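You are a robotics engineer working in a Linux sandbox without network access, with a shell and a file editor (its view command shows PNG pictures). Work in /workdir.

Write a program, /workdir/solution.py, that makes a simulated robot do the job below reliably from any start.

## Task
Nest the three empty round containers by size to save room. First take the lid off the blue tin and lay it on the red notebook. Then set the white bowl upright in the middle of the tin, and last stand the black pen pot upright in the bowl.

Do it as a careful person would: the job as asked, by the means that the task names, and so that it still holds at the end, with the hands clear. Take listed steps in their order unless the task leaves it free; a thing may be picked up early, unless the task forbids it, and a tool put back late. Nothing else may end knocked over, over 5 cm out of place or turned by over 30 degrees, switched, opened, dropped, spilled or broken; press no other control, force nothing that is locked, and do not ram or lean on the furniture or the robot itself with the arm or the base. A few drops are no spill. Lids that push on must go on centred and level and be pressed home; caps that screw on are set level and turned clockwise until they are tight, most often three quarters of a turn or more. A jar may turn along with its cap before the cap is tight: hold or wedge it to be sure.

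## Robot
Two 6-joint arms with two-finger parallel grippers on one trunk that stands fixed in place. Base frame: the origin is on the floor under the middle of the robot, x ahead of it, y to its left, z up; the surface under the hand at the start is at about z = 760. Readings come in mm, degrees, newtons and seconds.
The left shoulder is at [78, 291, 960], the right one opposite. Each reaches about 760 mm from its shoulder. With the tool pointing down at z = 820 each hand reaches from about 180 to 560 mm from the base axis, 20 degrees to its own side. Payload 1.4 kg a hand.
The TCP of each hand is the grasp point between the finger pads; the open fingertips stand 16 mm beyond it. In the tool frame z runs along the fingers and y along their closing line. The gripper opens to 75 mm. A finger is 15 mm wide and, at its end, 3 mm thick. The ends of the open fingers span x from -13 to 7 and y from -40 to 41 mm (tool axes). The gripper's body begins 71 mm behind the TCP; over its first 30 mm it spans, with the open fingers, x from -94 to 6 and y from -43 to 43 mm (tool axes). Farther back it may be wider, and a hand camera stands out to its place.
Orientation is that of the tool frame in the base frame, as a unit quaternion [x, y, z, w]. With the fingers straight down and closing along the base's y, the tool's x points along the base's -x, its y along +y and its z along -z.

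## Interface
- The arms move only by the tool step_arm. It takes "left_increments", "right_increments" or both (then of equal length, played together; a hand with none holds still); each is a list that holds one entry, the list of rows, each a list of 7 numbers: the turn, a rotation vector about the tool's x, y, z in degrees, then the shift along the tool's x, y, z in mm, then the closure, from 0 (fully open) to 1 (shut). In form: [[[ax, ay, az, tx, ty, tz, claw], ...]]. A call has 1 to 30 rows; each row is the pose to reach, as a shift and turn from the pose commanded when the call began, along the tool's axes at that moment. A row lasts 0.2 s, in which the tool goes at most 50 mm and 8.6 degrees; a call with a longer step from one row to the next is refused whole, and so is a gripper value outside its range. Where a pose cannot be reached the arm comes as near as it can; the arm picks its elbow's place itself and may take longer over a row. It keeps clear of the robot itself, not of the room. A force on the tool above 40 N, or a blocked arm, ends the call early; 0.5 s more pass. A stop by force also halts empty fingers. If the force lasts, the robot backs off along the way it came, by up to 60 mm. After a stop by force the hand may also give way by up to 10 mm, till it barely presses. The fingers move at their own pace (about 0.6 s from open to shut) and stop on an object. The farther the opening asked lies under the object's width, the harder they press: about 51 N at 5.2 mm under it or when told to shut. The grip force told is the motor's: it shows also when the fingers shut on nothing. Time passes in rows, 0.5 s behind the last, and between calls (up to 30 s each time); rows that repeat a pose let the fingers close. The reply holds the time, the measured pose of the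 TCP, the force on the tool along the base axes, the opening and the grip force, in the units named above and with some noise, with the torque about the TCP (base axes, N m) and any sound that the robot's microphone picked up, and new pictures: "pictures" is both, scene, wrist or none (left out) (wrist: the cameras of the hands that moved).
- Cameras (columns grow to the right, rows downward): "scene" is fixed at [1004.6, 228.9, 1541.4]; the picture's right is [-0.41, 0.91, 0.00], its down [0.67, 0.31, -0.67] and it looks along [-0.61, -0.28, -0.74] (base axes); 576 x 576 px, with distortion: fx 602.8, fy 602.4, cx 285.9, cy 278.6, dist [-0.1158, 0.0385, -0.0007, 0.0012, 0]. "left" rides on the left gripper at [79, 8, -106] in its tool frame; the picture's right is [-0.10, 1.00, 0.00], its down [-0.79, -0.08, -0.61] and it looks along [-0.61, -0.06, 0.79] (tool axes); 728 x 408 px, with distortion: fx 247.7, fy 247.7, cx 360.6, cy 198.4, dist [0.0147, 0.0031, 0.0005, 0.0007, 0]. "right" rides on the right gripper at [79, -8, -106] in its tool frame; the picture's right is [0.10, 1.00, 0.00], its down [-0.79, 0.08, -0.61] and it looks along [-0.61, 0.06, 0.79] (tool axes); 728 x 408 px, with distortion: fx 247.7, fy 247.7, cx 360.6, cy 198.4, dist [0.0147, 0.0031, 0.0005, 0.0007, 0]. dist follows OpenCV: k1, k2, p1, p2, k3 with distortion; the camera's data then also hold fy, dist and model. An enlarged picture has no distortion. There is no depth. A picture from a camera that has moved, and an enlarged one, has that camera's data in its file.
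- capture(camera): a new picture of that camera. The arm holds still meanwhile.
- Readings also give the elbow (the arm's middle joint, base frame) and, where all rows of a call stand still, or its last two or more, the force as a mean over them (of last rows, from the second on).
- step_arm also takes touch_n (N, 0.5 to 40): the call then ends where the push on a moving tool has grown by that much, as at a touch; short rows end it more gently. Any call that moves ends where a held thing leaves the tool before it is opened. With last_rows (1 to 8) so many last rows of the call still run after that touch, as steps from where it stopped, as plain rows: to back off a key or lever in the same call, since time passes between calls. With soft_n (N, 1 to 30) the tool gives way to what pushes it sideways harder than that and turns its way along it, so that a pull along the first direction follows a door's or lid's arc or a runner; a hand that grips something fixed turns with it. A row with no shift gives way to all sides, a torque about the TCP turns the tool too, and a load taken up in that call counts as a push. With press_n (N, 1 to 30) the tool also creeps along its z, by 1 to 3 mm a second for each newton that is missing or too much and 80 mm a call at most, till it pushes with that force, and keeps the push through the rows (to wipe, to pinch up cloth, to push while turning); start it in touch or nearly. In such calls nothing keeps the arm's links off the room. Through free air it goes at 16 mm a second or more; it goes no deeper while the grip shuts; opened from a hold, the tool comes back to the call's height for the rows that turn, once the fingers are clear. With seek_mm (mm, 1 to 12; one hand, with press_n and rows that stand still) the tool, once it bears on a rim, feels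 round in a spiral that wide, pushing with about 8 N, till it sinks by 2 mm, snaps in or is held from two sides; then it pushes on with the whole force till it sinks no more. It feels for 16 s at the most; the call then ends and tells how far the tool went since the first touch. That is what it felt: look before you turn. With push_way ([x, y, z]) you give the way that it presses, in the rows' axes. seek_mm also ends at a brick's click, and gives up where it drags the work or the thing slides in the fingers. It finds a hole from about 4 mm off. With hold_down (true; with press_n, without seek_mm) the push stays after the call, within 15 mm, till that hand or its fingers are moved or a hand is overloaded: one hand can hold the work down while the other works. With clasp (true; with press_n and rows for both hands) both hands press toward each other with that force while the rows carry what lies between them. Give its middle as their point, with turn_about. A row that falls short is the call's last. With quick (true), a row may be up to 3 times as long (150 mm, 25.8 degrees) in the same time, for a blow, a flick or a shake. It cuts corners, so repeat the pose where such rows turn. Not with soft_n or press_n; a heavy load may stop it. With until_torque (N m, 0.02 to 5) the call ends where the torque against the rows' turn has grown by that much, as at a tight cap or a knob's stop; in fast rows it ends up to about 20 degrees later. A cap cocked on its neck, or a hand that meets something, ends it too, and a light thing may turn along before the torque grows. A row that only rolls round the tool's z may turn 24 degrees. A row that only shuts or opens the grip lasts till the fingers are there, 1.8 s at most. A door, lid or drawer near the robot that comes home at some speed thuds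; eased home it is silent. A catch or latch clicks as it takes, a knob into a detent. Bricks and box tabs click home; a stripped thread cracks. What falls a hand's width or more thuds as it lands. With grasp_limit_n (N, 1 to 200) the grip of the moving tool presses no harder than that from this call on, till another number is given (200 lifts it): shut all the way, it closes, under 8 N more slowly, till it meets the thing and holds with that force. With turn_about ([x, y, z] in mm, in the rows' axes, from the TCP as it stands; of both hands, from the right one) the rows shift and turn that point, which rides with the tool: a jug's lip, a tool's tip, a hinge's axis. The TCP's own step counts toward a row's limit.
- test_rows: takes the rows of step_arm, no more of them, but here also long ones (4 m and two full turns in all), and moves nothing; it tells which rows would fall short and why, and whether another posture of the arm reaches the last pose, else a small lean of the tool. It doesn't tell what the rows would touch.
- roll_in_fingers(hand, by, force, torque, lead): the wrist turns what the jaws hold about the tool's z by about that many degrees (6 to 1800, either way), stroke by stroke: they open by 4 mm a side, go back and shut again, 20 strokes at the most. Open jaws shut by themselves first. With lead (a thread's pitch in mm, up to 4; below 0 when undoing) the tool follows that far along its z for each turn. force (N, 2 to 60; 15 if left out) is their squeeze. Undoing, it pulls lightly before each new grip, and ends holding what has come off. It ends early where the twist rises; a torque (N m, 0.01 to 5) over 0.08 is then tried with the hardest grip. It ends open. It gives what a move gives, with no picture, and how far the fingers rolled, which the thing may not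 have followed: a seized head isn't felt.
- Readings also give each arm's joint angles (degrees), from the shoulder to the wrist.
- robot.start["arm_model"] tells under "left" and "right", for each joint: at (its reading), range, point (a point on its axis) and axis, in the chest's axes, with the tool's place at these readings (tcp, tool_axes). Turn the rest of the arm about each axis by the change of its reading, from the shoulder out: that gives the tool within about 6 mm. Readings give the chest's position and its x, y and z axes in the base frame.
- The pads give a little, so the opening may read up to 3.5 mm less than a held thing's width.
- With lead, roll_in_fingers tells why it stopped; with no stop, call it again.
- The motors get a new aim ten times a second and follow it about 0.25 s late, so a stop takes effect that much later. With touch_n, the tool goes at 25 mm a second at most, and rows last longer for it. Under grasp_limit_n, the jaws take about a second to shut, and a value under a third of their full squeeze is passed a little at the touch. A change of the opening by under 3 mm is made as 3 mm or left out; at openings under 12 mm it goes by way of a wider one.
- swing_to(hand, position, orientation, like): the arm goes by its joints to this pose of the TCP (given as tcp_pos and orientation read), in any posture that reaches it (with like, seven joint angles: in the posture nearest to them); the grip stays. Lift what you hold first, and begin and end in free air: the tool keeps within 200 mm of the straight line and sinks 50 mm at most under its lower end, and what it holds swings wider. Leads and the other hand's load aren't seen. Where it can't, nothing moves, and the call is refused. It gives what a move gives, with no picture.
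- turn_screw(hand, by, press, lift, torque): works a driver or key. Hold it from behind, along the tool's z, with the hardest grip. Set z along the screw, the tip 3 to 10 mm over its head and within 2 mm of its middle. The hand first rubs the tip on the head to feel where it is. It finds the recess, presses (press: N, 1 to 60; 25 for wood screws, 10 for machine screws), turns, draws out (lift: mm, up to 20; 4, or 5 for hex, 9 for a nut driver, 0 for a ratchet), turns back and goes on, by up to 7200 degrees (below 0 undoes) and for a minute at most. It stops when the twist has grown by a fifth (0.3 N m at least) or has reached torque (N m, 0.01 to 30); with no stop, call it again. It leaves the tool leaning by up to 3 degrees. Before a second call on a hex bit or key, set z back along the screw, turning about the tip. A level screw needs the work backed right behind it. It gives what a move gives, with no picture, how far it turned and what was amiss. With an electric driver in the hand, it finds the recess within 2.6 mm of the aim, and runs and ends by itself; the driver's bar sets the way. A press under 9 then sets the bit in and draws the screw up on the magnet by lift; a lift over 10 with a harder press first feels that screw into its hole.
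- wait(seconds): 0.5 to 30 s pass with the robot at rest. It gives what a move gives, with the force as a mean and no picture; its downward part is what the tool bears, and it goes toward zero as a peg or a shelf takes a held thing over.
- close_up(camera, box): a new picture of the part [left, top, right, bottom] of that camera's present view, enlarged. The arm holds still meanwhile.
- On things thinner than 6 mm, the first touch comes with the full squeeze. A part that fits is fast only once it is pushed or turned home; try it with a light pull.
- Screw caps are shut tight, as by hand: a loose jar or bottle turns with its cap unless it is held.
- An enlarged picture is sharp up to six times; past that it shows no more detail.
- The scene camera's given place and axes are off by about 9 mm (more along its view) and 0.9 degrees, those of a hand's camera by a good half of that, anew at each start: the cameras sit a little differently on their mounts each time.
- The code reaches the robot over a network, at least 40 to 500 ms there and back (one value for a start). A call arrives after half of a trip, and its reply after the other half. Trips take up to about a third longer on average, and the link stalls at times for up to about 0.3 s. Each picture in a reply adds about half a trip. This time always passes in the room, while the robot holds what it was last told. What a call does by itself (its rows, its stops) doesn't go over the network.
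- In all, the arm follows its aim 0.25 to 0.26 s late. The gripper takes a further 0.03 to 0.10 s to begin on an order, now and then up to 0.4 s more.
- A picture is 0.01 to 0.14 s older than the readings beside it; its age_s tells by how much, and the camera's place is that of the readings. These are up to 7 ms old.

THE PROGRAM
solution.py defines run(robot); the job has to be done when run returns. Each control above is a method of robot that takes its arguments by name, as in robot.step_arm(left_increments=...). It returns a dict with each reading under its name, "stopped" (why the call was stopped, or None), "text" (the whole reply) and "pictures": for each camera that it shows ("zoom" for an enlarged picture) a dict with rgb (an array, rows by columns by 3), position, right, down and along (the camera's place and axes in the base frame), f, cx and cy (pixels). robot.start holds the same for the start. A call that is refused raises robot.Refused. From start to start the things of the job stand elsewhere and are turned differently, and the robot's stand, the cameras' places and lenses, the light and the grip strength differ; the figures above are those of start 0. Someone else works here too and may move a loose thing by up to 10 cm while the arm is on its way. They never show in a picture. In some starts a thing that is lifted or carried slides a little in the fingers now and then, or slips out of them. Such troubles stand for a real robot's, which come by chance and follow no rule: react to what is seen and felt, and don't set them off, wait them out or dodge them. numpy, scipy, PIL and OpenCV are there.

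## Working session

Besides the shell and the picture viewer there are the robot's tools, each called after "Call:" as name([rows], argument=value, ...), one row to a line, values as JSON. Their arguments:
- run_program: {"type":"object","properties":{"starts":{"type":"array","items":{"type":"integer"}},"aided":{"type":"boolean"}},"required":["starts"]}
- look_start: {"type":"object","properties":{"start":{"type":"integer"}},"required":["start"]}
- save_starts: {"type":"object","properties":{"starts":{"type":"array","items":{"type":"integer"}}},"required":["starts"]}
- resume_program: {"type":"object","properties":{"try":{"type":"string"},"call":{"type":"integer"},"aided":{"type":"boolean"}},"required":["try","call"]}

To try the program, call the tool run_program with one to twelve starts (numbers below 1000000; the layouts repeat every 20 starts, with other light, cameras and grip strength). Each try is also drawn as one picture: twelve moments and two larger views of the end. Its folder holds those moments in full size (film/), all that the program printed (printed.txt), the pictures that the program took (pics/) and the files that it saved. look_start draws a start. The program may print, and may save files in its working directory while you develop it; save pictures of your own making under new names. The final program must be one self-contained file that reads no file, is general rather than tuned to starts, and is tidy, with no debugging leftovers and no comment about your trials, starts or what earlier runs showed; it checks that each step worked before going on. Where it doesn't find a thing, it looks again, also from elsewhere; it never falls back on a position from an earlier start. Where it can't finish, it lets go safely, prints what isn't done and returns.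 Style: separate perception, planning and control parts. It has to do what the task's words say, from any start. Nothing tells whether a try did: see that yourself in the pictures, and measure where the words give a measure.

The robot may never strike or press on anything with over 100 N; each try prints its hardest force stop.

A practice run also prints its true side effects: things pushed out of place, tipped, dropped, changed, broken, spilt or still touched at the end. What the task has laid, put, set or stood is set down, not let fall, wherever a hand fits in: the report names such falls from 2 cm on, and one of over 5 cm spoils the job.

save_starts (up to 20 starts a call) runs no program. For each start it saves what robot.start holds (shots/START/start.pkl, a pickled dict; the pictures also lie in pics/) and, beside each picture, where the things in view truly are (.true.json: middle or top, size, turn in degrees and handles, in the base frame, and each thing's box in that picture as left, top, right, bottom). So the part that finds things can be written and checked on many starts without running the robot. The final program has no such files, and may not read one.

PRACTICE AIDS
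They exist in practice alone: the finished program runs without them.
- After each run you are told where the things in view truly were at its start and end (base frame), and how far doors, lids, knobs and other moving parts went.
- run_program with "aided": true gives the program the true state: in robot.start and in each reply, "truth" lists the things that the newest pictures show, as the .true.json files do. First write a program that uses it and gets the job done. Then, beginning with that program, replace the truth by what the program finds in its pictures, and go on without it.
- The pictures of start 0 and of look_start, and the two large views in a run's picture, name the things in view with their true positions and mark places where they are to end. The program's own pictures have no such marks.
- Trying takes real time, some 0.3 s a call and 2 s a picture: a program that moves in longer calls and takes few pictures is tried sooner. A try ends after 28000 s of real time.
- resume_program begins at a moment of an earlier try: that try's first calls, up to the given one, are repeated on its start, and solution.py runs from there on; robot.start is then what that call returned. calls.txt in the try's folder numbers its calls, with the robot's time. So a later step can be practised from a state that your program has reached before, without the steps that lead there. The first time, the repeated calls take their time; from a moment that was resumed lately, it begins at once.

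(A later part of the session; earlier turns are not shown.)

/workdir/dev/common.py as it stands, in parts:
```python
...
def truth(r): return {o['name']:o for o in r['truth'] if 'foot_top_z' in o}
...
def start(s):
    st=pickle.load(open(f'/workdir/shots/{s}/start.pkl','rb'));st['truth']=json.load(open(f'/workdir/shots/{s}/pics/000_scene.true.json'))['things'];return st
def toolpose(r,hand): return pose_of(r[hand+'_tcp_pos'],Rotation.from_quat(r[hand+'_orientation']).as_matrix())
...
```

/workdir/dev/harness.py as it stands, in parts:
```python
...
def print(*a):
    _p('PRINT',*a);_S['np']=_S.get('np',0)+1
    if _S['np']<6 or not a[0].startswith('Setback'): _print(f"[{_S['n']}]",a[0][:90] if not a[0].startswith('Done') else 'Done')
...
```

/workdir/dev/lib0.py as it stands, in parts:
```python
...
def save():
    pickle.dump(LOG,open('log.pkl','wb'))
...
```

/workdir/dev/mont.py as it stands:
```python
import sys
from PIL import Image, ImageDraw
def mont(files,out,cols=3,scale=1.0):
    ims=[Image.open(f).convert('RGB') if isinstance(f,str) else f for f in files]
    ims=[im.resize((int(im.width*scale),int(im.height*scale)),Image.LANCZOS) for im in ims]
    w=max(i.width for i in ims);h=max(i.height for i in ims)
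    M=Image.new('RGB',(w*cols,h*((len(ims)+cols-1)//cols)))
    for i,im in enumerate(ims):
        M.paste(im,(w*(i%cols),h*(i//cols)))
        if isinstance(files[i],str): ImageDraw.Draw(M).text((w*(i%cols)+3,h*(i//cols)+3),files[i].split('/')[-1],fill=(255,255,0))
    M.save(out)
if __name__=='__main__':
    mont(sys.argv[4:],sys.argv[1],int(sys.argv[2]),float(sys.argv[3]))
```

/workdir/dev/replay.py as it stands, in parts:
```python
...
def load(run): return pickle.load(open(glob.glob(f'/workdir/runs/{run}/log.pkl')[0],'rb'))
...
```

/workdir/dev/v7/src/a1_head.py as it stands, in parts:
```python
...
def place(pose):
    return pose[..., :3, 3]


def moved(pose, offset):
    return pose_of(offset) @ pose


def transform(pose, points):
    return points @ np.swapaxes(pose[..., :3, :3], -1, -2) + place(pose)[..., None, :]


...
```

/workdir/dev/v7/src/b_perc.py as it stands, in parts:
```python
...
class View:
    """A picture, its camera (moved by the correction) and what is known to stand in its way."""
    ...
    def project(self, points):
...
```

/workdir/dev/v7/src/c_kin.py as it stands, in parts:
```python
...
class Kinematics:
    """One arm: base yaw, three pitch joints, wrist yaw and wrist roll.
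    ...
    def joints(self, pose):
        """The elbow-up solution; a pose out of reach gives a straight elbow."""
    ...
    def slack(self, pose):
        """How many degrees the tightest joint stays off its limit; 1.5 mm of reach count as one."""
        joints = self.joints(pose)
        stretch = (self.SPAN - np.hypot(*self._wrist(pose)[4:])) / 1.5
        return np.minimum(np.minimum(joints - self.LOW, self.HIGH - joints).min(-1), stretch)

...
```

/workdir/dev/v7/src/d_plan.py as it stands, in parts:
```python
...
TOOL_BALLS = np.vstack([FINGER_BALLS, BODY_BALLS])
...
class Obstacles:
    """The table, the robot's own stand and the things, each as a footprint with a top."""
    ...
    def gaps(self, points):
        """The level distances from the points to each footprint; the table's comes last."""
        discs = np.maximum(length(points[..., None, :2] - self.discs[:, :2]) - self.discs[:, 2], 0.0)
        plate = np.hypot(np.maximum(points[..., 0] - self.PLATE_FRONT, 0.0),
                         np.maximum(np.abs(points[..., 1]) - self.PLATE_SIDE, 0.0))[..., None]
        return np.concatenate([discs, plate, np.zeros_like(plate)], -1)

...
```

Call:
run_program(starts=[140,141,142,143,144,145,146,147,148,149])

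```text
start 140: the program ran to its end; ended at 309 s after 166 calls; force stops 0; side effects: none; picture: runs/025_start140/film.png
truly, at the start (base frame, mm): notions tin middle [476.0, -37.0, 785.0], turned -135.0 degrees; notebook middle [269.0, -152.0, 766.0], turned 132.0 degrees; button bowl middle [635.0, 177.0, 794.0], turned 34.0 degrees; pen pot middle [745.0, -80.0, 809.0], turned -43.0 degrees; button bowl top [635.0, 177.0, 768.0], turned 34.0 degrees; lid middle [476.0, -37.0, 813.0], turned -135.0 degrees
truly, at the end (base frame, mm): notions tin middle [476.0, -37.0, 785.0], turned -135.0 degrees; notebook middle [269.0, -152.0, 766.0], turned 132.0 degrees; button bowl middle [473.0, -38.0, 801.0], turned 11.0 degrees; pen pot middle [473.0, -38.0, 830.0], turned -9.0 degrees; button bowl top [473.0, -38.0, 775.0], turned 11.0 degrees; clear ruler middle [322.0, -596.0, 762.0], turned 121.0 degrees; pattern paper middle [393.0, -646.0, 760.0], its own corners [[226.0, -368.0, 762.0], [199.0, -902.0, 761.0], [557.0, -923.0, 768.0], [582.0, -389.0, 764.0]], 100% lying open; lid middle [285.0, -152.0, 790.0], turned -165.0 degrees
Setback: the bowl is not where it was.
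Setback: the pen pot is not where it was.
Done: the lid lies on the notebook, the bowl stands in the tin and the pen pot in the bowl.

start 141: the program ran to its end; ended at 263 s after 128 calls; force stops 0; side effects: none; picture: runs/025_start141/film.png
truly, at the start (base frame, mm): notions tin middle [513.0, -90.0, 785.0], turned -90.0 degrees; notebook middle [364.0, -330.0, 766.0], turned -32.0 degrees; button bowl middle [423.0, 229.0, 794.0], turned 8.0 degrees; pen pot middle [700.0, 4.0, 809.0], turned -5.0 degrees; button bowl top [423.0, 229.0, 768.0], turned 8.0 degrees; lid middle [513.0, -90.0, 813.0], turned -90.0 degrees
truly, at the end (base frame, mm): notions tin middle [512.0, -90.0, 785.0], turned -90.0 degrees; notebook middle [364.0, -330.0, 766.0], turned -32.0 degrees; button bowl middle [511.0, -89.0, 801.0], turned -34.0 degrees; pen pot middle [511.0, -89.0, 830.0], turned -18.0 degrees; button bowl top [511.0, -89.0, 775.0], turned -34.0 degrees; lid middle [367.0, -336.0, 790.0], turned -112.0 degrees
Done: the lid lies on the notebook, the bowl stands in the tin and the pen pot in the bowl.

start 142: the program ran to its end; ended at 263 s after 129 calls; force stops 0; side effects: none; picture: runs/025_start142/film.png
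truly, at the start (base frame, mm): notions tin middle [511.0, -73.0, 785.0], turned -135.0 degrees; notebook middle [329.0, -288.0, 767.0], turned -165.0 degrees; button bowl middle [733.0, 98.0, 794.0], turned -100.0 degrees; pen pot middle [721.0, -136.0, 809.0], turned -144.0 degrees; button bowl top [733.0, 98.0, 768.0], turned -100.0 degrees; lid middle [511.0, -73.0, 813.0], turned -135.0 degrees
truly, at the end (base frame, mm): notions tin middle [510.0, -72.0, 785.0], turned -135.0 degrees; notebook middle [329.0, -288.0, 766.0], turned -165.0 degrees; button bowl middle [509.0, -73.0, 801.0], turned -121.0 degrees; pen pot middle [509.0, -73.0, 830.0], turned -132.0 degrees; button bowl top [509.0, -73.0, 775.0], turned -121.0 degrees; lid middle [328.0, -284.0, 790.0], turned -142.0 degrees; clear ruler middle [357.0, -632.0, 762.0], turned 122.0 degrees; pattern paper middle [429.0, -681.0, 760.0], its own corners [[261.0, -403.0, 761.0], [235.0, -938.0, 761.0], [593.0, -958.0, 768.0], [617.0, -424.0, 764.0]], 100% lying open
Done: the lid lies on the notebook, the bowl stands in the tin and the pen pot in the bowl.

start 143: the program ran to its end; ended at 197 s after 118 calls; force stops 0; side effects: none; picture: runs/025_start143/film.png
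truly, at the start (base frame, mm): notions tin middle [405.0, -108.0, 785.0], turned -135.0 degrees; notebook middle [287.0, -335.0, 767.0], turned 38.0 degrees; button bowl middle [588.0, 145.0, 794.0], turned -166.0 degrees; pen pot middle [669.0, -199.0, 809.0], turned 18.0 degrees; button bowl top [588.0, 145.0, 768.0], turned -166.0 degrees; lid middle [405.0, -108.0, 813.0], turned -135.0 degrees; clear ruler middle [251.0, -667.0, 762.0], turned 121.0 degrees; pattern paper middle [323.0, -717.0, 760.0], its own corners [[155.0, -439.0, 762.0], [128.0, -973.0, 761.0], [487.0, -994.0, 768.0], [511.0, -460.0, 764.0]], 100% lying open
truly, at the end (base frame, mm): notions tin middle [405.0, -108.0, 785.0], turned -135.0 degrees; notebook middle [287.0, -335.0, 766.0], turned 38.0 degrees; button bowl middle [404.0, -109.0, 801.0], turned 175.0 degrees; pen pot middle [404.0, -109.0, 830.0], turned 33.0 degrees; button bowl top [404.0, -109.0, 775.0], turned 175.0 degrees; lid middle [290.0, -334.0, 790.0], turned 165.0 degrees; clear ruler middle [251.0, -667.0, 762.0], turned 121.0 degrees; pattern paper middle [323.0, -717.0, 760.0], its own corners [[155.0, -439.0, 762.0], [128.0, -973.0, 761.0], [487.0, -994.0, 768.0], [511.0, -460.0, 764.0]], 100% lying open
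Done: the lid lies on the notebook, the bowl stands in the tin and the pen pot in the bowl.

start 144: the program ran to its end; ended at 204 s after 120 calls; force stops 0; side effects: none; picture: runs/025_start144/film.png
truly, at the start (base frame, mm): notions tin middle [476.0, -37.0, 785.0], turned -135.0 degrees; notebook middle [395.0, -276.0, 767.0], turned -15.0 degrees; button bowl middle [686.0, 183.0, 794.0], turned -158.0 degrees; pen pot middle [674.0, -183.0, 809.0], turned 138.0 degrees; button bowl top [686.0, 183.0, 768.0], turned -158.0 degrees; clear ruler middle [322.0, -596.0, 762.0], turned 121.0 degrees; lid middle [476.0, -37.0, 813.0], turned -135.0 degrees; pattern paper middle [393.0, -646.0, 760.0], its own corners [[226.0, -368.0, 762.0], [199.0, -902.0, 761.0], [557.0, -923.0, 768.0], [582.0, -389.0, 764.0]], 100% lying open
truly, at the end (base frame, mm): notions tin middle [475.0, -37.0, 785.0], turned -135.0 degrees; notebook middle [395.0, -276.0, 766.0], turned -15.0 degrees; button bowl middle [475.0, -36.0, 801.0], turned 154.0 degrees; pen pot middle [475.0, -36.0, 830.0], turned 161.0 degrees; button bowl top [475.0, -36.0, 775.0], turned 154.0 degrees; clear ruler middle [322.0, -596.0, 762.0], turned 121.0 degrees; lid middle [399.0, -276.0, 790.0], turned -165.0 degrees; pattern paper middle [393.0, -646.0, 760.0], its own corners [[226.0, -368.0, 762.0], [199.0, -902.0, 761.0], [557.0, -923.0, 768.0], [582.0, -389.0, 764.0]], 100% lying open
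Done: the lid lies on the notebook, the bowl stands in the tin and the pen pot in the bowl.

start 145: the program ran to its end; ended at 223 s after 119 calls; force stops 0; side effects: none; picture: runs/025_start145/film.png
truly, at the start (base frame, mm): notions tin middle [405.0, -108.0, 785.0], turned -135.0 degrees; notebook middle [288.0, -308.0, 766.0], turned -111.0 degrees; button bowl middle [542.0, 150.0, 794.0], turned -103.0 degrees; pen pot middle [640.0, -100.0, 809.0], turned 27.0 degrees; button bowl top [542.0, 150.0, 768.0], turned -103.0 degrees; lid middle [405.0, -108.0, 813.0], turned -135.0 degrees
truly, at the end (base frame, mm): notions tin middle [405.0, -108.0, 785.0], turned -135.0 degrees; notebook middle [289.0, -308.0, 766.0], turned -111.0 degrees; button bowl middle [402.0, -107.0, 801.0], turned -142.0 degrees; pen pot middle [402.0, -107.0, 830.0], turned 21.0 degrees; button bowl top [402.0, -107.0, 775.0], turned -142.0 degrees; lid middle [297.0, -313.0, 790.0], turned 165.0 degrees; clear ruler middle [251.0, -667.0, 762.0], turned 121.0 degrees; pattern paper middle [323.0, -717.0, 760.0], its own corners [[155.0, -439.0, 762.0], [128.0, -973.0, 761.0], [487.0, -994.0, 768.0], [511.0, -460.0, 764.0]], 100% lying open
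Done: the lid lies on the notebook, the bowl stands in the tin and the pen pot in the bowl.

start 146: the program ran to its end; ended at 226 s after 126 calls; force stops 0; side effects: none; picture: runs/025_start146/film.png
truly, at the start (base frame, mm): notions tin middle [476.0, -37.0, 785.0], turned -135.0 degrees; notebook middle [282.0, -337.0, 767.0], turned -122.0 degrees; button bowl middle [638.0, 214.0, 794.0], turned -135.0 degrees; pen pot middle [721.0, -109.0, 809.0], turned -29.0 degrees; button bowl top [638.0, 214.0, 768.0], turned -135.0 degrees; lid middle [476.0, -37.0, 813.0], turned -135.0 degrees
truly, at the end (base frame, mm): notions tin middle [475.0, -37.0, 785.0], turned -135.0 degrees; notebook middle [282.0, -337.0, 766.0], turned -122.0 degrees; button bowl middle [475.0, -36.0, 801.0], turned -157.0 degrees; pen pot middle [475.0, -36.0, 830.0], turned -11.0 degrees; button bowl top [475.0, -36.0, 775.0], turned -157.0 degrees; lid middle [283.0, -336.0, 790.0], turned 143.0 degrees; clear ruler middle [322.0, -596.0, 762.0], turned 121.0 degrees; pattern paper middle [393.0, -646.0, 760.0], its own corners [[226.0, -368.0, 760.0], [199.0, -902.0, 761.0], [557.0, -923.0, 768.0], [582.0, -389.0, 764.0]], 100% lying open
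Done: the lid lies on the notebook, the bowl stands in the tin and the pen pot in the bowl.

start 147: the program ran to its end; ended at 217 s after 122 calls; force stops 0; side effects: none; picture: runs/025_start147/film.png
truly, at the start (base frame, mm): notions tin middle [476.0, -108.0, 785.0], turned -135.0 degrees; notebook middle [318.0, -326.0, 767.0], turned -35.0 degrees; button bowl middle [687.0, -11.0, 794.0], turned 48.0 degrees; pen pot middle [718.0, -257.0, 809.0], turned -51.0 degrees; button bowl top [687.0, -11.0, 768.0], turned 48.0 degrees; lid middle [476.0, -108.0, 813.0], turned -135.0 degrees
truly, at the end (base frame, mm): notions tin middle [476.0, -109.0, 785.0], turned -135.0 degrees; notebook middle [318.0, -326.0, 766.0], turned -35.0 degrees; button bowl middle [476.0, -109.0, 801.0], turned 48.0 degrees; pen pot middle [476.0, -109.0, 830.0], turned -17.0 degrees; button bowl top [476.0, -109.0, 775.0], turned 48.0 degrees; lid middle [326.0, -319.0, 790.0], turned 164.0 degrees; clear ruler middle [322.0, -667.0, 762.0], turned 121.0 degrees; pattern paper middle [393.0, -717.0, 760.0], its own corners [[226.0, -439.0, 762.0], [199.0, -973.0, 761.0], [557.0, -994.0, 768.0], [582.0, -460.0, 764.0]], 100% lying open
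Done: the lid lies on the notebook, the bowl stands in the tin and the pen pot in the bowl.

start 148: the program ran to its end; ended at 234 s after 128 calls; force stops 0; side effects: none; picture: runs/025_start148/film.png
truly, at the start (base frame, mm): notions tin middle [440.0, -73.0, 785.0], turned -135.0 degrees; notebook middle [283.0, -310.0, 767.0], turned -39.0 degrees; button bowl middle [618.0, 126.0, 794.0], turned -13.0 degrees; pen pot middle [606.0, -155.0, 809.0], turned -69.0 degrees; button bowl top [618.0, 126.0, 768.0], turned -13.0 degrees; lid middle [440.0, -73.0, 813.0], turned -135.0 degrees
truly, at the end (base frame, mm): notions tin middle [440.0, -73.0, 785.0], turned -135.0 degrees; notebook middle [283.0, -310.0, 766.0], turned -39.0 degrees; button bowl middle [440.0, -74.0, 801.0], turned -20.0 degrees; pen pot middle [440.0, -75.0, 830.0], turned -54.0 degrees; button bowl top [440.0, -74.0, 775.0], turned -20.0 degrees; lid middle [290.0, -308.0, 790.0], turned 157.0 degrees; clear ruler middle [286.0, -632.0, 762.0], turned 121.0 degrees; pattern paper middle [358.0, -681.0, 760.0], its own corners [[191.0, -404.0, 762.0], [164.0, -938.0, 761.0], [522.0, -958.0, 768.0], [546.0, -424.0, 764.0]], 100% lying open
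Done: the lid lies on the notebook, the bowl stands in the tin and the pen pot in the bowl.

start 149: the program ran to its end; ended at 185 s after 120 calls; force stops 0; side effects: none; picture: runs/025_start149/film.png
truly, at the start (base frame, mm): notions tin middle [513.0, -190.0, 785.0], turned -90.0 degrees; notebook middle [552.0, -488.0, 766.0], turned -52.0 degrees; button bowl middle [435.0, 63.0, 794.0], turned 22.0 degrees; pen pot middle [667.0, 64.0, 809.0], turned -106.0 degrees; button bowl top [435.0, 63.0, 768.0], turned 22.0 degrees; lid middle [513.0, -190.0, 813.0], turned -90.0 degrees
truly, at the end (base frame, mm): notions tin middle [512.0, -191.0, 785.0], turned -90.0 degrees; notebook middle [552.0, -488.0, 766.0], turned -52.0 degrees; button bowl middle [513.0, -193.0, 801.0], turned -16.0 degrees; pen pot middle [513.0, -193.0, 830.0], turned -130.0 degrees; button bowl top [513.0, -193.0, 775.0], turned -16.0 degrees; lid middle [546.0, -496.0, 790.0], turned -135.0 degrees
Done: the lid lies on the notebook, the bowl stands in the tin and the pen pot in the bowl.
```

```bash
cd /workdir && ls runs/025_start140/film | head -20 && python3 - <<'EOF'
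from PIL import Image
import glob
ims=[]
for d in sorted(glob.glob('runs/025_start*')):
    im=Image.open(d+'/film.png').convert('RGB')
    ims.append(im.crop((120,600,520,1000)))
W=Image.new('RGB',(400*5,800))
for i,im in enumerate(ims): W.paste(im,(400*(i%5),400*(i//5)))
W.save('/tmp/ends025.png')
EOF
```

```text
00_0s.png
01_17s.png
02_39s.png
03_53s.png
04_78s.png
05_101s.png
06_121s.png
07_152s.png
08_184s.png
09_221s.png
10_275s.png
11_309s.png
```

View /tmp/ends025.png

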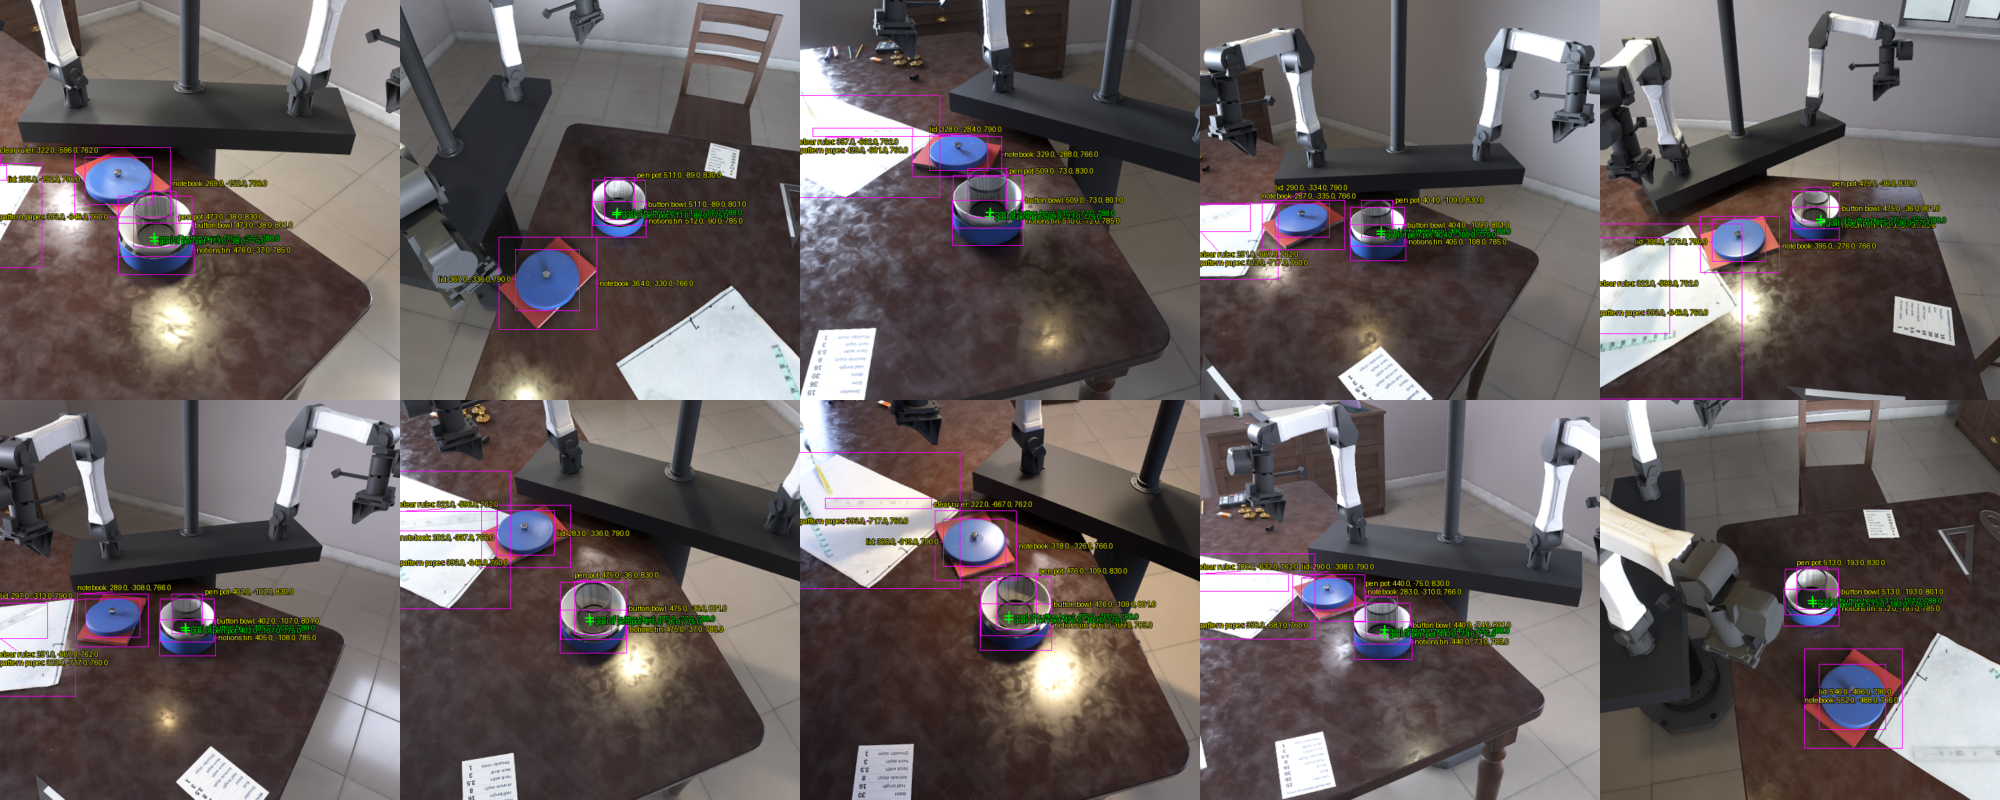

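Call:
run_program(starts=[150,151,152,153,154,155,156,157,158,159])

```text
start 150: the program ran to its end; ended at 268 s after 152 calls; force stops 0; side effects: none; picture: runs/026_start150/film.png
truly, at the start (base frame, mm): notions tin middle [405.0, -108.0, 785.0], turned -135.0 degrees; notebook middle [262.0, -398.0, 767.0], turned 33.0 degrees; button bowl middle [549.0, 185.0, 794.0], turned 10.0 degrees; pen pot middle [640.0, -122.0, 809.0], turned 170.0 degrees; button bowl top [549.0, 185.0, 768.0], turned 10.0 degrees; lid middle [405.0, -108.0, 813.0], turned -135.0 degrees; clear ruler middle [251.0, -667.0, 762.0], turned 121.0 degrees; pattern paper middle [323.0, -717.0, 760.0], its own corners [[155.0, -439.0, 762.0], [128.0, -973.0, 761.0], [487.0, -994.0, 768.0], [511.0, -460.0, 764.0]], 100% lying open
truly, at the end (base frame, mm): notions tin middle [405.0, -108.0, 785.0], turned -135.0 degrees; notebook middle [262.0, -398.0, 767.0], turned 33.0 degrees; button bowl middle [404.0, -110.0, 801.0], turned -27.0 degrees; pen pot middle [404.0, -110.0, 830.0], turned -178.0 degrees; button bowl top [404.0, -110.0, 775.0], turned -27.0 degrees; lid middle [304.0, -392.0, 790.0], turned 150.0 degrees; clear ruler middle [251.0, -667.0, 762.0], turned 121.0 degrees; pattern paper middle [323.0, -717.0, 760.0], its own corners [[155.0, -439.0, 762.0], [128.0, -973.0, 761.0], [487.0, -994.0, 768.0], [511.0, -460.0, 764.0]], 100% lying open
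Setback: the pen pot is not where it was.
Done: the lid lies on the notebook, the bowl stands in the tin and the pen pot in the bowl.

start 151: the program ran to its end; ended at 214 s after 115 calls; force stops 0; side effects: none; picture: runs/026_start151/film.png
truly, at the start (base frame, mm): notions tin middle [440.0, -73.0, 785.0], turned -135.0 degrees; notebook middle [351.0, -252.0, 766.0], turned -131.0 degrees; button bowl middle [571.0, 210.0, 794.0], turned -127.0 degrees; pen pot middle [697.0, -190.0, 809.0], turned 28.0 degrees; button bowl top [571.0, 210.0, 768.0], turned -127.0 degrees; clear ruler middle [286.0, -632.0, 762.0], turned 121.0 degrees; lid middle [440.0, -73.0, 813.0], turned -135.0 degrees; pattern paper middle [358.0, -681.0, 760.0], its own corners [[191.0, -404.0, 762.0], [164.0, -938.0, 761.0], [522.0, -958.0, 768.0], [546.0, -424.0, 764.0]], 100% lying open
truly, at the end (base frame, mm): notions tin middle [440.0, -73.0, 785.0], turned -135.0 degrees; notebook middle [351.0, -252.0, 766.0], turned -131.0 degrees; button bowl middle [442.0, -76.0, 801.0], turned -155.0 degrees; pen pot middle [442.0, -76.0, 830.0], turned 56.0 degrees; button bowl top [442.0, -76.0, 775.0], turned -155.0 degrees; lid middle [348.0, -252.0, 790.0], turned 173.0 degrees; clear ruler middle [286.0, -632.0, 762.0], turned 121.0 degrees; pattern paper middle [358.0, -681.0, 760.0], its own corners [[191.0, -404.0, 762.0], [164.0, -938.0, 761.0], [522.0, -958.0, 768.0], [546.0, -424.0, 764.0]], 100% lying open
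Done: the lid lies on the notebook, the bowl stands in the tin and the pen pot in the bowl.

start 152: the program ran to its end; ended at 271 s after 147 calls; force stops 0; side effects: none; picture: runs/026_start152/film.png
truly, at the start (base frame, mm): notions tin middle [440.0, -73.0, 785.0], turned -135.0 degrees; notebook middle [295.0, -292.0, 766.0], turned 86.0 degrees; button bowl middle [609.0, 15.0, 794.0], turned 53.0 degrees; pen pot middle [726.0, -187.0, 809.0], turned 76.0 degrees; button bowl top [609.0, 15.0, 768.0], turned 53.0 degrees; lid middle [440.0, -73.0, 813.0], turned -135.0 degrees
truly, at the end (base frame, mm): notions tin middle [440.0, -72.0, 785.0], turned -135.0 degrees; notebook middle [295.0, -292.0, 766.0], turned 86.0 degrees; button bowl middle [440.0, -72.0, 801.0], turned 46.0 degrees; pen pot middle [440.0, -72.0, 830.0], turned 103.0 degrees; button bowl top [440.0, -72.0, 775.0], turned 46.0 degrees; lid middle [299.0, -285.0, 790.0], turned 165.0 degrees; clear ruler middle [286.0, -632.0, 762.0], turned 121.0 degrees; pattern paper middle [358.0, -681.0, 760.0], its own corners [[191.0, -404.0, 762.0], [164.0, -938.0, 761.0], [522.0, -958.0, 768.0], [546.0, -424.0, 764.0]], 100% lying open
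Setback: the pen pot is not where it was.
Done: the lid lies on the notebook, the bowl stands in the tin and the pen pot in the bowl.

start 153: the program ran to its end; ended at 235 s after 122 calls; force stops 0; side effects: none; picture: runs/026_start153/film.png
truly, at the start (base frame, mm): notions tin middle [476.0, -108.0, 785.0], turned -135.0 degrees; notebook middle [362.0, -324.0, 767.0], turned 16.0 degrees; button bowl middle [680.0, 22.0, 794.0], turned -107.0 degrees; pen pot middle [624.0, -188.0, 809.0], turned -97.0 degrees; button bowl top [680.0, 22.0, 768.0], turned -107.0 degrees; lid middle [476.0, -108.0, 813.0], turned -135.0 degrees
truly, at the end (base frame, mm): notions tin middle [475.0, -108.0, 785.0], turned -135.0 degrees; notebook middle [362.0, -324.0, 766.0], turned 16.0 degrees; button bowl middle [475.0, -108.0, 801.0], turned -122.0 degrees; pen pot middle [475.0, -108.0, 830.0], turned -90.0 degrees; button bowl top [475.0, -108.0, 775.0], turned -122.0 degrees; lid middle [368.0, -325.0, 790.0], turned -179.0 degrees; clear ruler middle [321.0, -667.0, 762.0], turned 121.0 degrees; pattern paper middle [393.0, -717.0, 760.0], its own corners [[226.0, -439.0, 762.0], [199.0, -973.0, 761.0], [557.0, -994.0, 768.0], [582.0, -460.0, 764.0]], 100% lying open
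Done: the lid lies on the notebook, the bowl stands in the tin and the pen pot in the bowl.

start 154: the program ran to its end; ended at 281 s after 148 calls; force stops 0; side effects: none; picture: runs/026_start154/film.png
truly, at the start (base frame, mm): notions tin middle [440.0, -73.0, 785.0], turned -135.0 degrees; notebook middle [364.0, -311.0, 767.0], turned -135.0 degrees; button bowl middle [518.0, 214.0, 794.0], turned 97.0 degrees; pen pot middle [615.0, -225.0, 809.0], turned -166.0 degrees; button bowl top [518.0, 214.0, 768.0], turned 97.0 degrees; clear ruler middle [286.0, -632.0, 762.0], turned 121.0 degrees; lid middle [440.0, -73.0, 813.0], turned -135.0 degrees; pattern paper middle [358.0, -681.0, 760.0], its own corners [[191.0, -404.0, 762.0], [164.0, -938.0, 761.0], [522.0, -958.0, 768.0], [546.0, -424.0, 764.0]], 100% lying open
truly, at the end (base frame, mm): notions tin middle [440.0, -73.0, 785.0], turned -135.0 degrees; notebook middle [363.0, -311.0, 766.0], turned -135.0 degrees; button bowl middle [440.0, -74.0, 801.0], turned 68.0 degrees; pen pot middle [440.0, -74.0, 830.0], turned -140.0 degrees; button bowl top [440.0, -74.0, 775.0], turned 68.0 degrees; lid middle [360.0, -312.0, 790.0], turned 180.0 degrees; clear ruler middle [286.0, -632.0, 762.0], turned 121.0 degrees; pattern paper middle [358.0, -681.0, 760.0], its own corners [[191.0, -404.0, 762.0], [164.0, -938.0, 761.0], [522.0, -958.0, 768.0], [546.0, -424.0, 764.0]], 100% lying open
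Setback: the pen pot is not where it was.
Done: the lid lies on the notebook, the bowl stands in the tin and the pen pot in the bowl.

start 155: the program ran to its end; ended at 188 s after 118 calls; force stops 0; side effects: none; picture: runs/026_start155/film.png
truly, at the start (base frame, mm): notions tin middle [440.0, -73.0, 785.0], turned -135.0 degrees; notebook middle [313.0, -356.0, 767.0], turned -69.0 degrees; button bowl middle [516.0, 198.0, 794.0], turned 21.0 degrees; pen pot middle [649.0, -220.0, 809.0], turned 57.0 degrees; button bowl top [516.0, 198.0, 768.0], turned 21.0 degrees; lid middle [440.0, -73.0, 813.0], turned -135.0 degrees
truly, at the end (base frame, mm): notions tin middle [440.0, -73.0, 785.0], turned -135.0 degrees; notebook middle [313.0, -356.0, 766.0], turned -69.0 degrees; button bowl middle [440.0, -74.0, 801.0], turned -7.0 degrees; pen pot middle [440.0, -74.0, 830.0], turned 81.0 degrees; button bowl top [440.0, -74.0, 775.0], turned -7.0 degrees; lid middle [324.0, -355.0, 790.0], turned 158.0 degrees; clear ruler middle [286.0, -632.0, 762.0], turned 121.0 degrees; pattern paper middle [358.0, -681.0, 760.0], its own corners [[191.0, -404.0, 762.0], [164.0, -938.0, 761.0], [522.0, -958.0, 768.0], [546.0, -424.0, 764.0]], 100% lying open
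Done: the lid lies on the notebook, the bowl stands in the tin and the pen pot in the bowl.

start 156: the program ran to its end; ended at 256 s after 129 calls; force stops 0; side effects: none; picture: runs/026_start156/film.png
truly, at the start (base frame, mm): notions tin middle [440.0, -143.0, 785.0], turned -135.0 degrees; notebook middle [278.0, -322.0, 766.0], turned -49.0 degrees; button bowl middle [691.0, 6.0, 794.0], turned -16.0 degrees; pen pot middle [573.0, -291.0, 809.0], turned -125.0 degrees; button bowl top [691.0, 6.0, 768.0], turned -16.0 degrees; lid middle [440.0, -143.0, 813.0], turned -135.0 degrees
truly, at the end (base frame, mm): notions tin middle [440.0, -143.0, 785.0], turned -135.0 degrees; notebook middle [278.0, -322.0, 766.0], turned -49.0 degrees; button bowl middle [439.0, -142.0, 801.0], turned -38.0 degrees; pen pot middle [439.0, -142.0, 830.0], turned -99.0 degrees; button bowl top [439.0, -142.0, 775.0], turned -38.0 degrees; lid middle [307.0, -325.0, 790.0], turned 165.0 degrees; clear ruler middle [286.0, -702.0, 762.0], turned 121.0 degrees; pattern paper middle [358.0, -752.0, 760.0], its own corners [[191.0, -474.0, 762.0], [164.0, -1008.0, 761.0], [522.0, -1029.0, 768.0], [546.0, -495.0, 764.0]], 100% lying open
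Done: the lid lies on the notebook, the bowl stands in the tin and the pen pot in the bowl.

start 157: the program ran to its end; ended at 221 s after 124 calls; force stops 0; side effects: none; picture: runs/026_start157/film.png
truly, at the start (base frame, mm): notions tin middle [440.0, -73.0, 785.0], turned -135.0 degrees; notebook middle [365.0, -298.0, 767.0], turned 40.0 degrees; button bowl middle [704.0, 57.0, 794.0], turned 10.0 degrees; pen pot middle [626.0, -208.0, 809.0], turned -137.0 degrees; button bowl top [704.0, 57.0, 768.0], turned 10.0 degrees; lid middle [440.0, -73.0, 813.0], turned -135.0 degrees
truly, at the end (base frame, mm): notions tin middle [440.0, -73.0, 785.0], turned -135.0 degrees; notebook middle [365.0, -298.0, 766.0], turned 40.0 degrees; button bowl middle [437.0, -73.0, 801.0], turned 3.0 degrees; pen pot middle [437.0, -73.0, 830.0], turned -129.0 degrees; button bowl top [437.0, -73.0, 775.0], turned 3.0 degrees; lid middle [368.0, -294.0, 790.0], turned -172.0 degrees; clear ruler middle [286.0, -632.0, 762.0], turned 121.0 degrees; pattern paper middle [358.0, -681.0, 760.0], its own corners [[191.0, -404.0, 762.0], [164.0, -938.0, 761.0], [522.0, -958.0, 768.0], [546.0, -424.0, 764.0]], 100% lying open
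Done: the lid lies on the notebook, the bowl stands in the tin and the pen pot in the bowl.

start 158: the program ran to its end; ended at 227 s after 126 calls; force stops 0; side effects: none; picture: runs/026_start158/film.png
truly, at the start (base frame, mm): notions tin middle [476.0, -108.0, 785.0], turned -135.0 degrees; notebook middle [297.0, -355.0, 766.0], turned 92.0 degrees; button bowl middle [670.0, 43.0, 794.0], turned -144.0 degrees; pen pot middle [769.0, -188.0, 809.0], turned -1.0 degrees; button bowl top [670.0, 43.0, 768.0], turned -144.0 degrees; lid middle [476.0, -108.0, 813.0], turned -135.0 degrees
truly, at the end (base frame, mm): notions tin middle [476.0, -108.0, 785.0], turned -135.0 degrees; notebook middle [297.0, -355.0, 766.0], turned 92.0 degrees; button bowl middle [475.0, -107.0, 801.0], turned -177.0 degrees; pen pot middle [474.0, -107.0, 830.0], turned 16.0 degrees; button bowl top [475.0, -107.0, 775.0], turned -177.0 degrees; lid middle [302.0, -349.0, 790.0], turned 158.0 degrees; clear ruler middle [322.0, -667.0, 762.0], turned 121.0 degrees; pattern paper middle [393.0, -717.0, 760.0], its own corners [[226.0, -439.0, 762.0], [199.0, -973.0, 761.0], [557.0, -994.0, 768.0], [582.0, -460.0, 764.0]], 100% lying open
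Done: the lid lies on the notebook, the bowl stands in the tin and the pen pot in the bowl.

start 159: the program ran to its end; ended at 230 s after 119 calls; force stops 0; side effects: none; picture: runs/026_start159/film.png
truly, at the start (base frame, mm): notions tin middle [413.0, 260.0, 785.0], turned -90.0 degrees; notebook middle [378.0, -85.0, 766.0], turned -36.0 degrees; button bowl middle [393.0, 489.0, 794.0], turned 50.0 degrees; pen pot middle [615.0, 468.0, 809.0], turned 67.0 degrees; button bowl top [393.0, 489.0, 768.0], turned 50.0 degrees; lid middle [413.0, 260.0, 813.0], turned -90.0 degrees; clear ruler middle [699.0, -244.0, 762.0], turned 166.0 degrees; marker cap middle [507.0, -611.0, 769.0], turned -55.0 degrees; pattern paper middle [785.0, -229.0, 760.0], its own corners [[470.0, -151.0, 762.0], [829.0, -547.0, 761.0], [1097.0, -309.0, 768.0], [736.0, 86.0, 764.0]], 100% lying open
truly, at the end (base frame, mm): notions tin middle [413.0, 260.0, 785.0], turned -90.0 degrees; notebook middle [378.0, -85.0, 766.0], turned -36.0 degrees; button bowl middle [413.0, 260.0, 801.0], turned 22.0 degrees; pen pot middle [413.0, 260.0, 830.0], turned 39.0 degrees; button bowl top [413.0, 260.0, 775.0], turned 22.0 degrees; marker cap middle [507.0, -611.0, 769.0], turned -55.0 degrees; pattern weight middle [485.0, -755.0, 777.0], turned -90.0 degrees; lid middle [379.0, -86.0, 790.0], turned -142.0 degrees
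Done: the lid lies on the notebook, the bowl stands in the tin and the pen pot in the bowl.
```

```bash
cd /workdir && python3 - <<'EOF'
from PIL import Image
import glob
ims=[]
for d in sorted(glob.glob('runs/026_start*')):
    im=Image.open(sorted(glob.glob(d+'/film/*.png'))[-1]).convert('RGB')
    ims.append(im.resize((400,400)))
W=Image.new('RGB',(400*5,800))
for i,im in enumerate(ims): W.paste(im,(400*(i%5),400*(i//5)))
W.save('/tmp/ends026.png')
EOF
```

```text
(no output)
```

View /tmp/ends026.png

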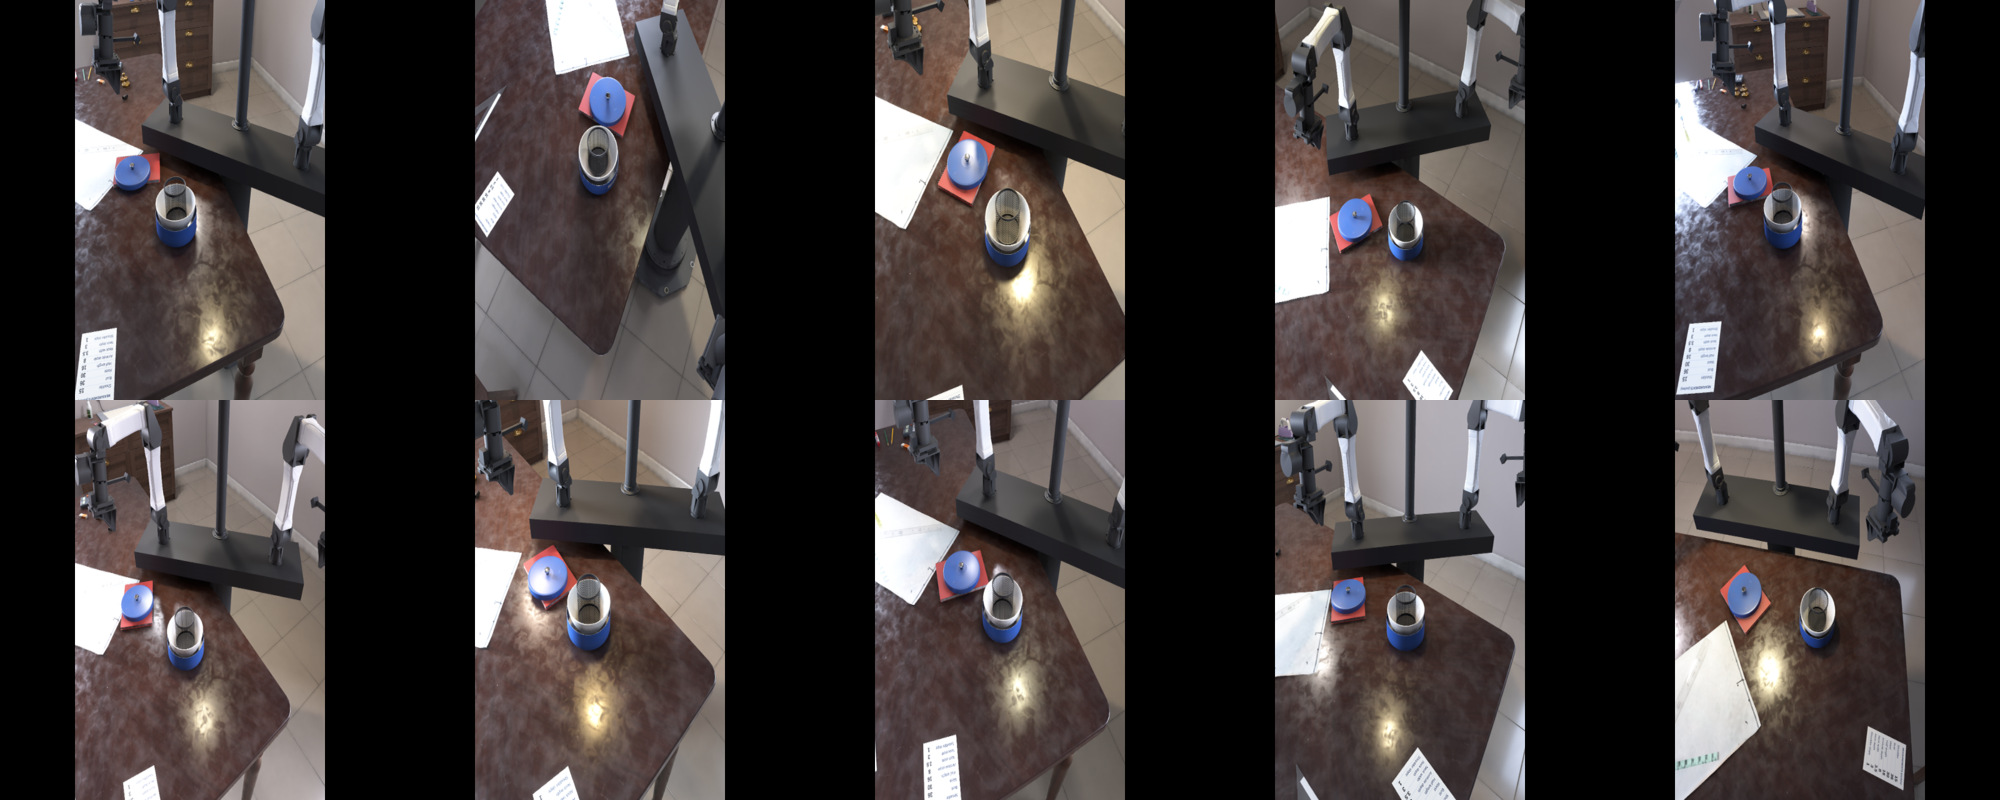

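View /workdir/runs/026_start150/film.png

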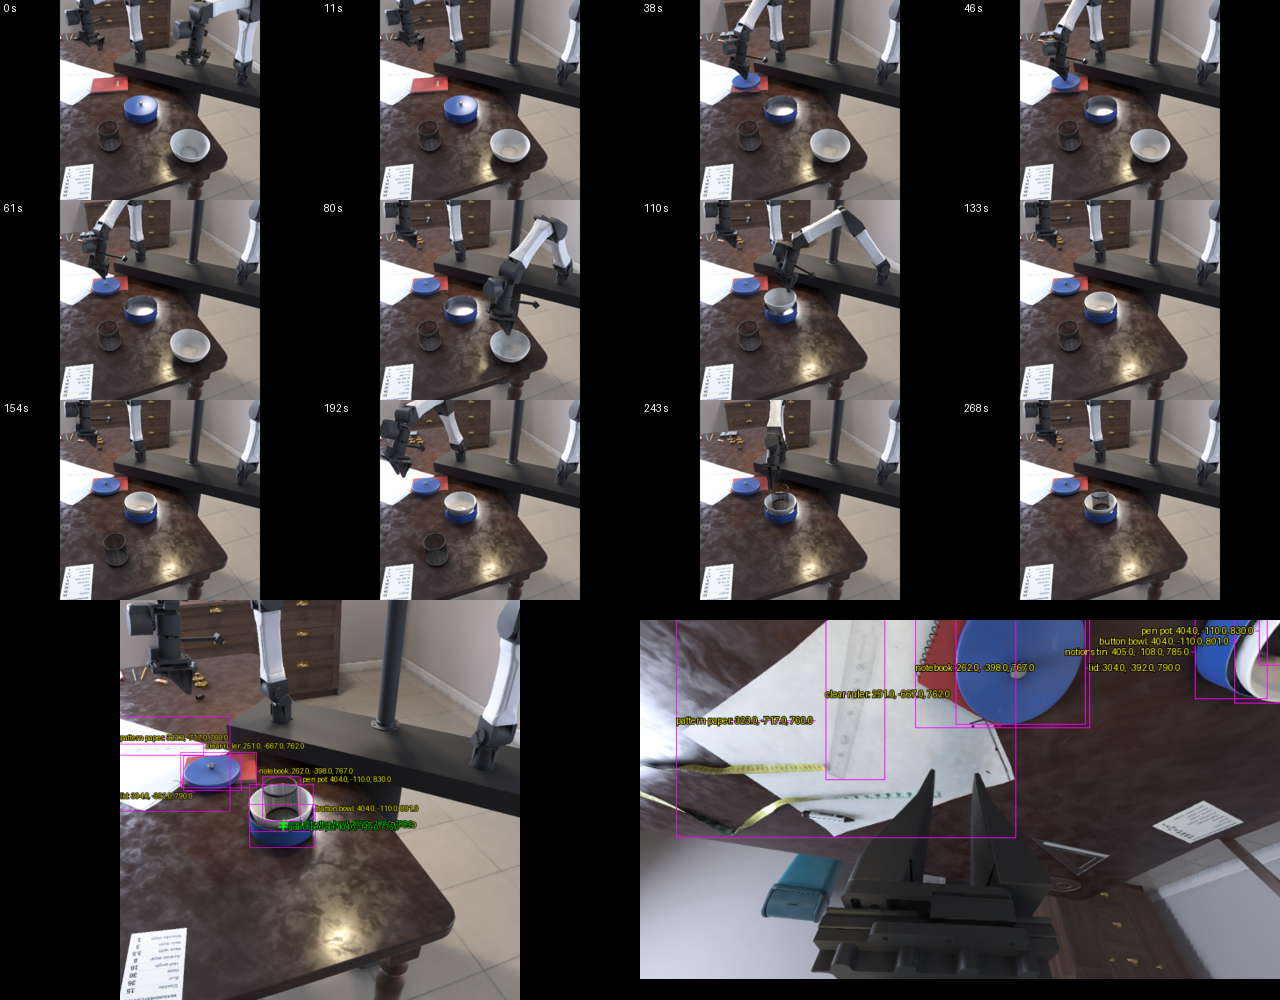

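```bash
cd /workdir/dev && cat > /tmp/plate.py <<'EOF'
import sys;sys.path.insert(0,'/workdir/dev')
from common import *
import os
for d in sorted(glob.glob('/workdir/runs/02[34]_start*')):
    L=pickle.load(open(d+'/log.pkl','rb'))
    s=int(d.split('start')[1]); st=start(s%20); prev=False
    for e in L:
        if e[0]!='step': continue
        kw,rep=e[2],e[3]
        h='left' if 'left_increments' in kw else 'right'
        shut=kw[h+'_increments'][0][-1][6]>0.99
        if prev and not shut:
            T=toolpose(rep,h);k=Kinematics(h,st);nb=truth(st)['notebook']['centre']
            if nb[0]<300:
                out=[]
                for dx in (0,-15,-30,-45):
                    t=moved(T,dx*X);ob=Obstacles({})
                    pts=transform(t,TOOL_BALLS[:,:3]);g=np.hypot(ob.gaps(pts),np.maximum(pts[:,2:]-ob.tops,0))-TOOL_BALLS[:,3:]
                    out.append(f'{dx}: clr {g[:,:-1].min():.0f} slack {k.slack(t):.0f}')
                print(s,h,'nb',nb[:2],'tcp',place(T),'q',k.joints(T).round(),out)
            break
        prev=shut
EOF
python3 /tmp/plate.py
python3 - <<'EOF'
import sys;sys.path.insert(0,'/workdir/dev')
from common import *
from PIL import Image
ims=[]
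for s in (0,3,16,19):
    st=start(s);v=View(st['pictures']['scene']);im=cv2.resize(v.rgb.astype(np.uint8),None,fx=2,fy=2,interpolation=cv2.INTER_CUBIC)
    im=np.clip(255*(im/255.)**0.55,0,255).astype(np.uint8)
    for z,c in ((877,(0,255,0)),(837,(255,255,0)),(817,(255,0,0)),(797,(0,128,255))):
        for y in np.linspace(-432,432,19):
            p=v.project(np.array([186.,y,z]))*2+0.5;cv2.circle(im,(int(p[0]),int(p[1])),2,c,-1)
    ims.append(im[100:600,100:1100])
Image.fromarray(np.vstack([np.hstack(ims[:2]),np.hstack(ims[2:])])).save('/tmp/plate.png')
EOF
```

```text
120 right nb [269.0, -152.0] tcp [ 266.2 -139.6  818.3] q [ 36.  -1. 146.  12.  11. -31.] ['0: clr 9 slack 27', '-15: clr -5 slack 24', '-30: clr -14 slack 22', '-45: clr -15 slack 19']
123 right nb [287.0, -335.0] tcp [ 285.4 -327.8  813.6] q [ -5.   1. 144.  27. -16.  60.] ['0: clr 33 slack 29', '-15: clr 19 slack 26', '-30: clr 7 slack 23', '-45: clr -2 slack 20']
125 right nb [289.0, -308.0] tcp [ 306.1 -305.2  812.7] q [ -1.   8. 136.  33. -14.  66.] ['0: clr 62 slack 37', '-15: clr 48 slack 34', '-30: clr 34 slack 30', '-45: clr 21 slack 27']
126 right nb [282.0, -337.0] tcp [ 284.  -338.6  821.4] q [ -7.  -7. 150.  21. -17.  59.] ['0: clr 24 slack 23', '-15: clr 10 slack 20', '-30: clr -1 slack 17', '-45: clr -7 slack 14']
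132 right nb [295.0, -292.0] tcp [ 299.3 -290.1  812. ] q [ -2.   3. 142.  28.  20. -68.] ['0: clr 44 slack 31', '-15: clr 29 slack 28', '-30: clr 14 slack 25', '-45: clr 0 slack 22']
112 right nb [295.0, -292.0] tcp [ 298.6 -288.4  810.8] q [  3.   5. 140.  28.  12. -56.] ['0: clr 39 slack 33', '-15: clr 25 slack 30', '-30: clr 13 slack 27', '-45: clr 4 slack 23']
120 right nb [269.0, -152.0] tcp [ 266.  -139.6  817.9] q [ 36.  -0. 145.  13.  11. -31.] ['0: clr 10 slack 28', '-15: clr -4 slack 25', '-30: clr -13 slack 22', '-45: clr -15 slack 20']
128 right nb [283.0, -310.0] tcp [ 305.5 -303.7  813. ] q [ -2.   4. 140.  27. -11.  65.] ['0: clr 55 slack 33', '-15: clr 41 slack 29', '-30: clr 28 slack 26', '-45: clr 16 slack 23']
130 right nb [262.0, -398.0] tcp [ 300.6 -388.1  812.2] q [-21.   8. 137.  26.  -9.  46.] ['0: clr 54 slack 36', '-15: clr 40 slack 33', '-30: clr 27 slack 30', '-45: clr 15 slack 27']
136 right nb [278.0, -322.0] tcp [ 296.9 -317.6  814.8] q [ -5.   2. 142.  27. -11.  60.] ['0: clr 46 slack 31', '-15: clr 32 slack 28', '-30: clr 20 slack 25', '-45: clr 10 slack 22']
138 right nb [297.0, -355.0] tcp [ 301.3 -349.2  816.6] q [ -8.  -0. 145.  21. -17.  58.] ['0: clr 43 slack 28', '-15: clr 29 slack 25', '-30: clr 14 slack 22', '-45: clr 1 slack 19']
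```

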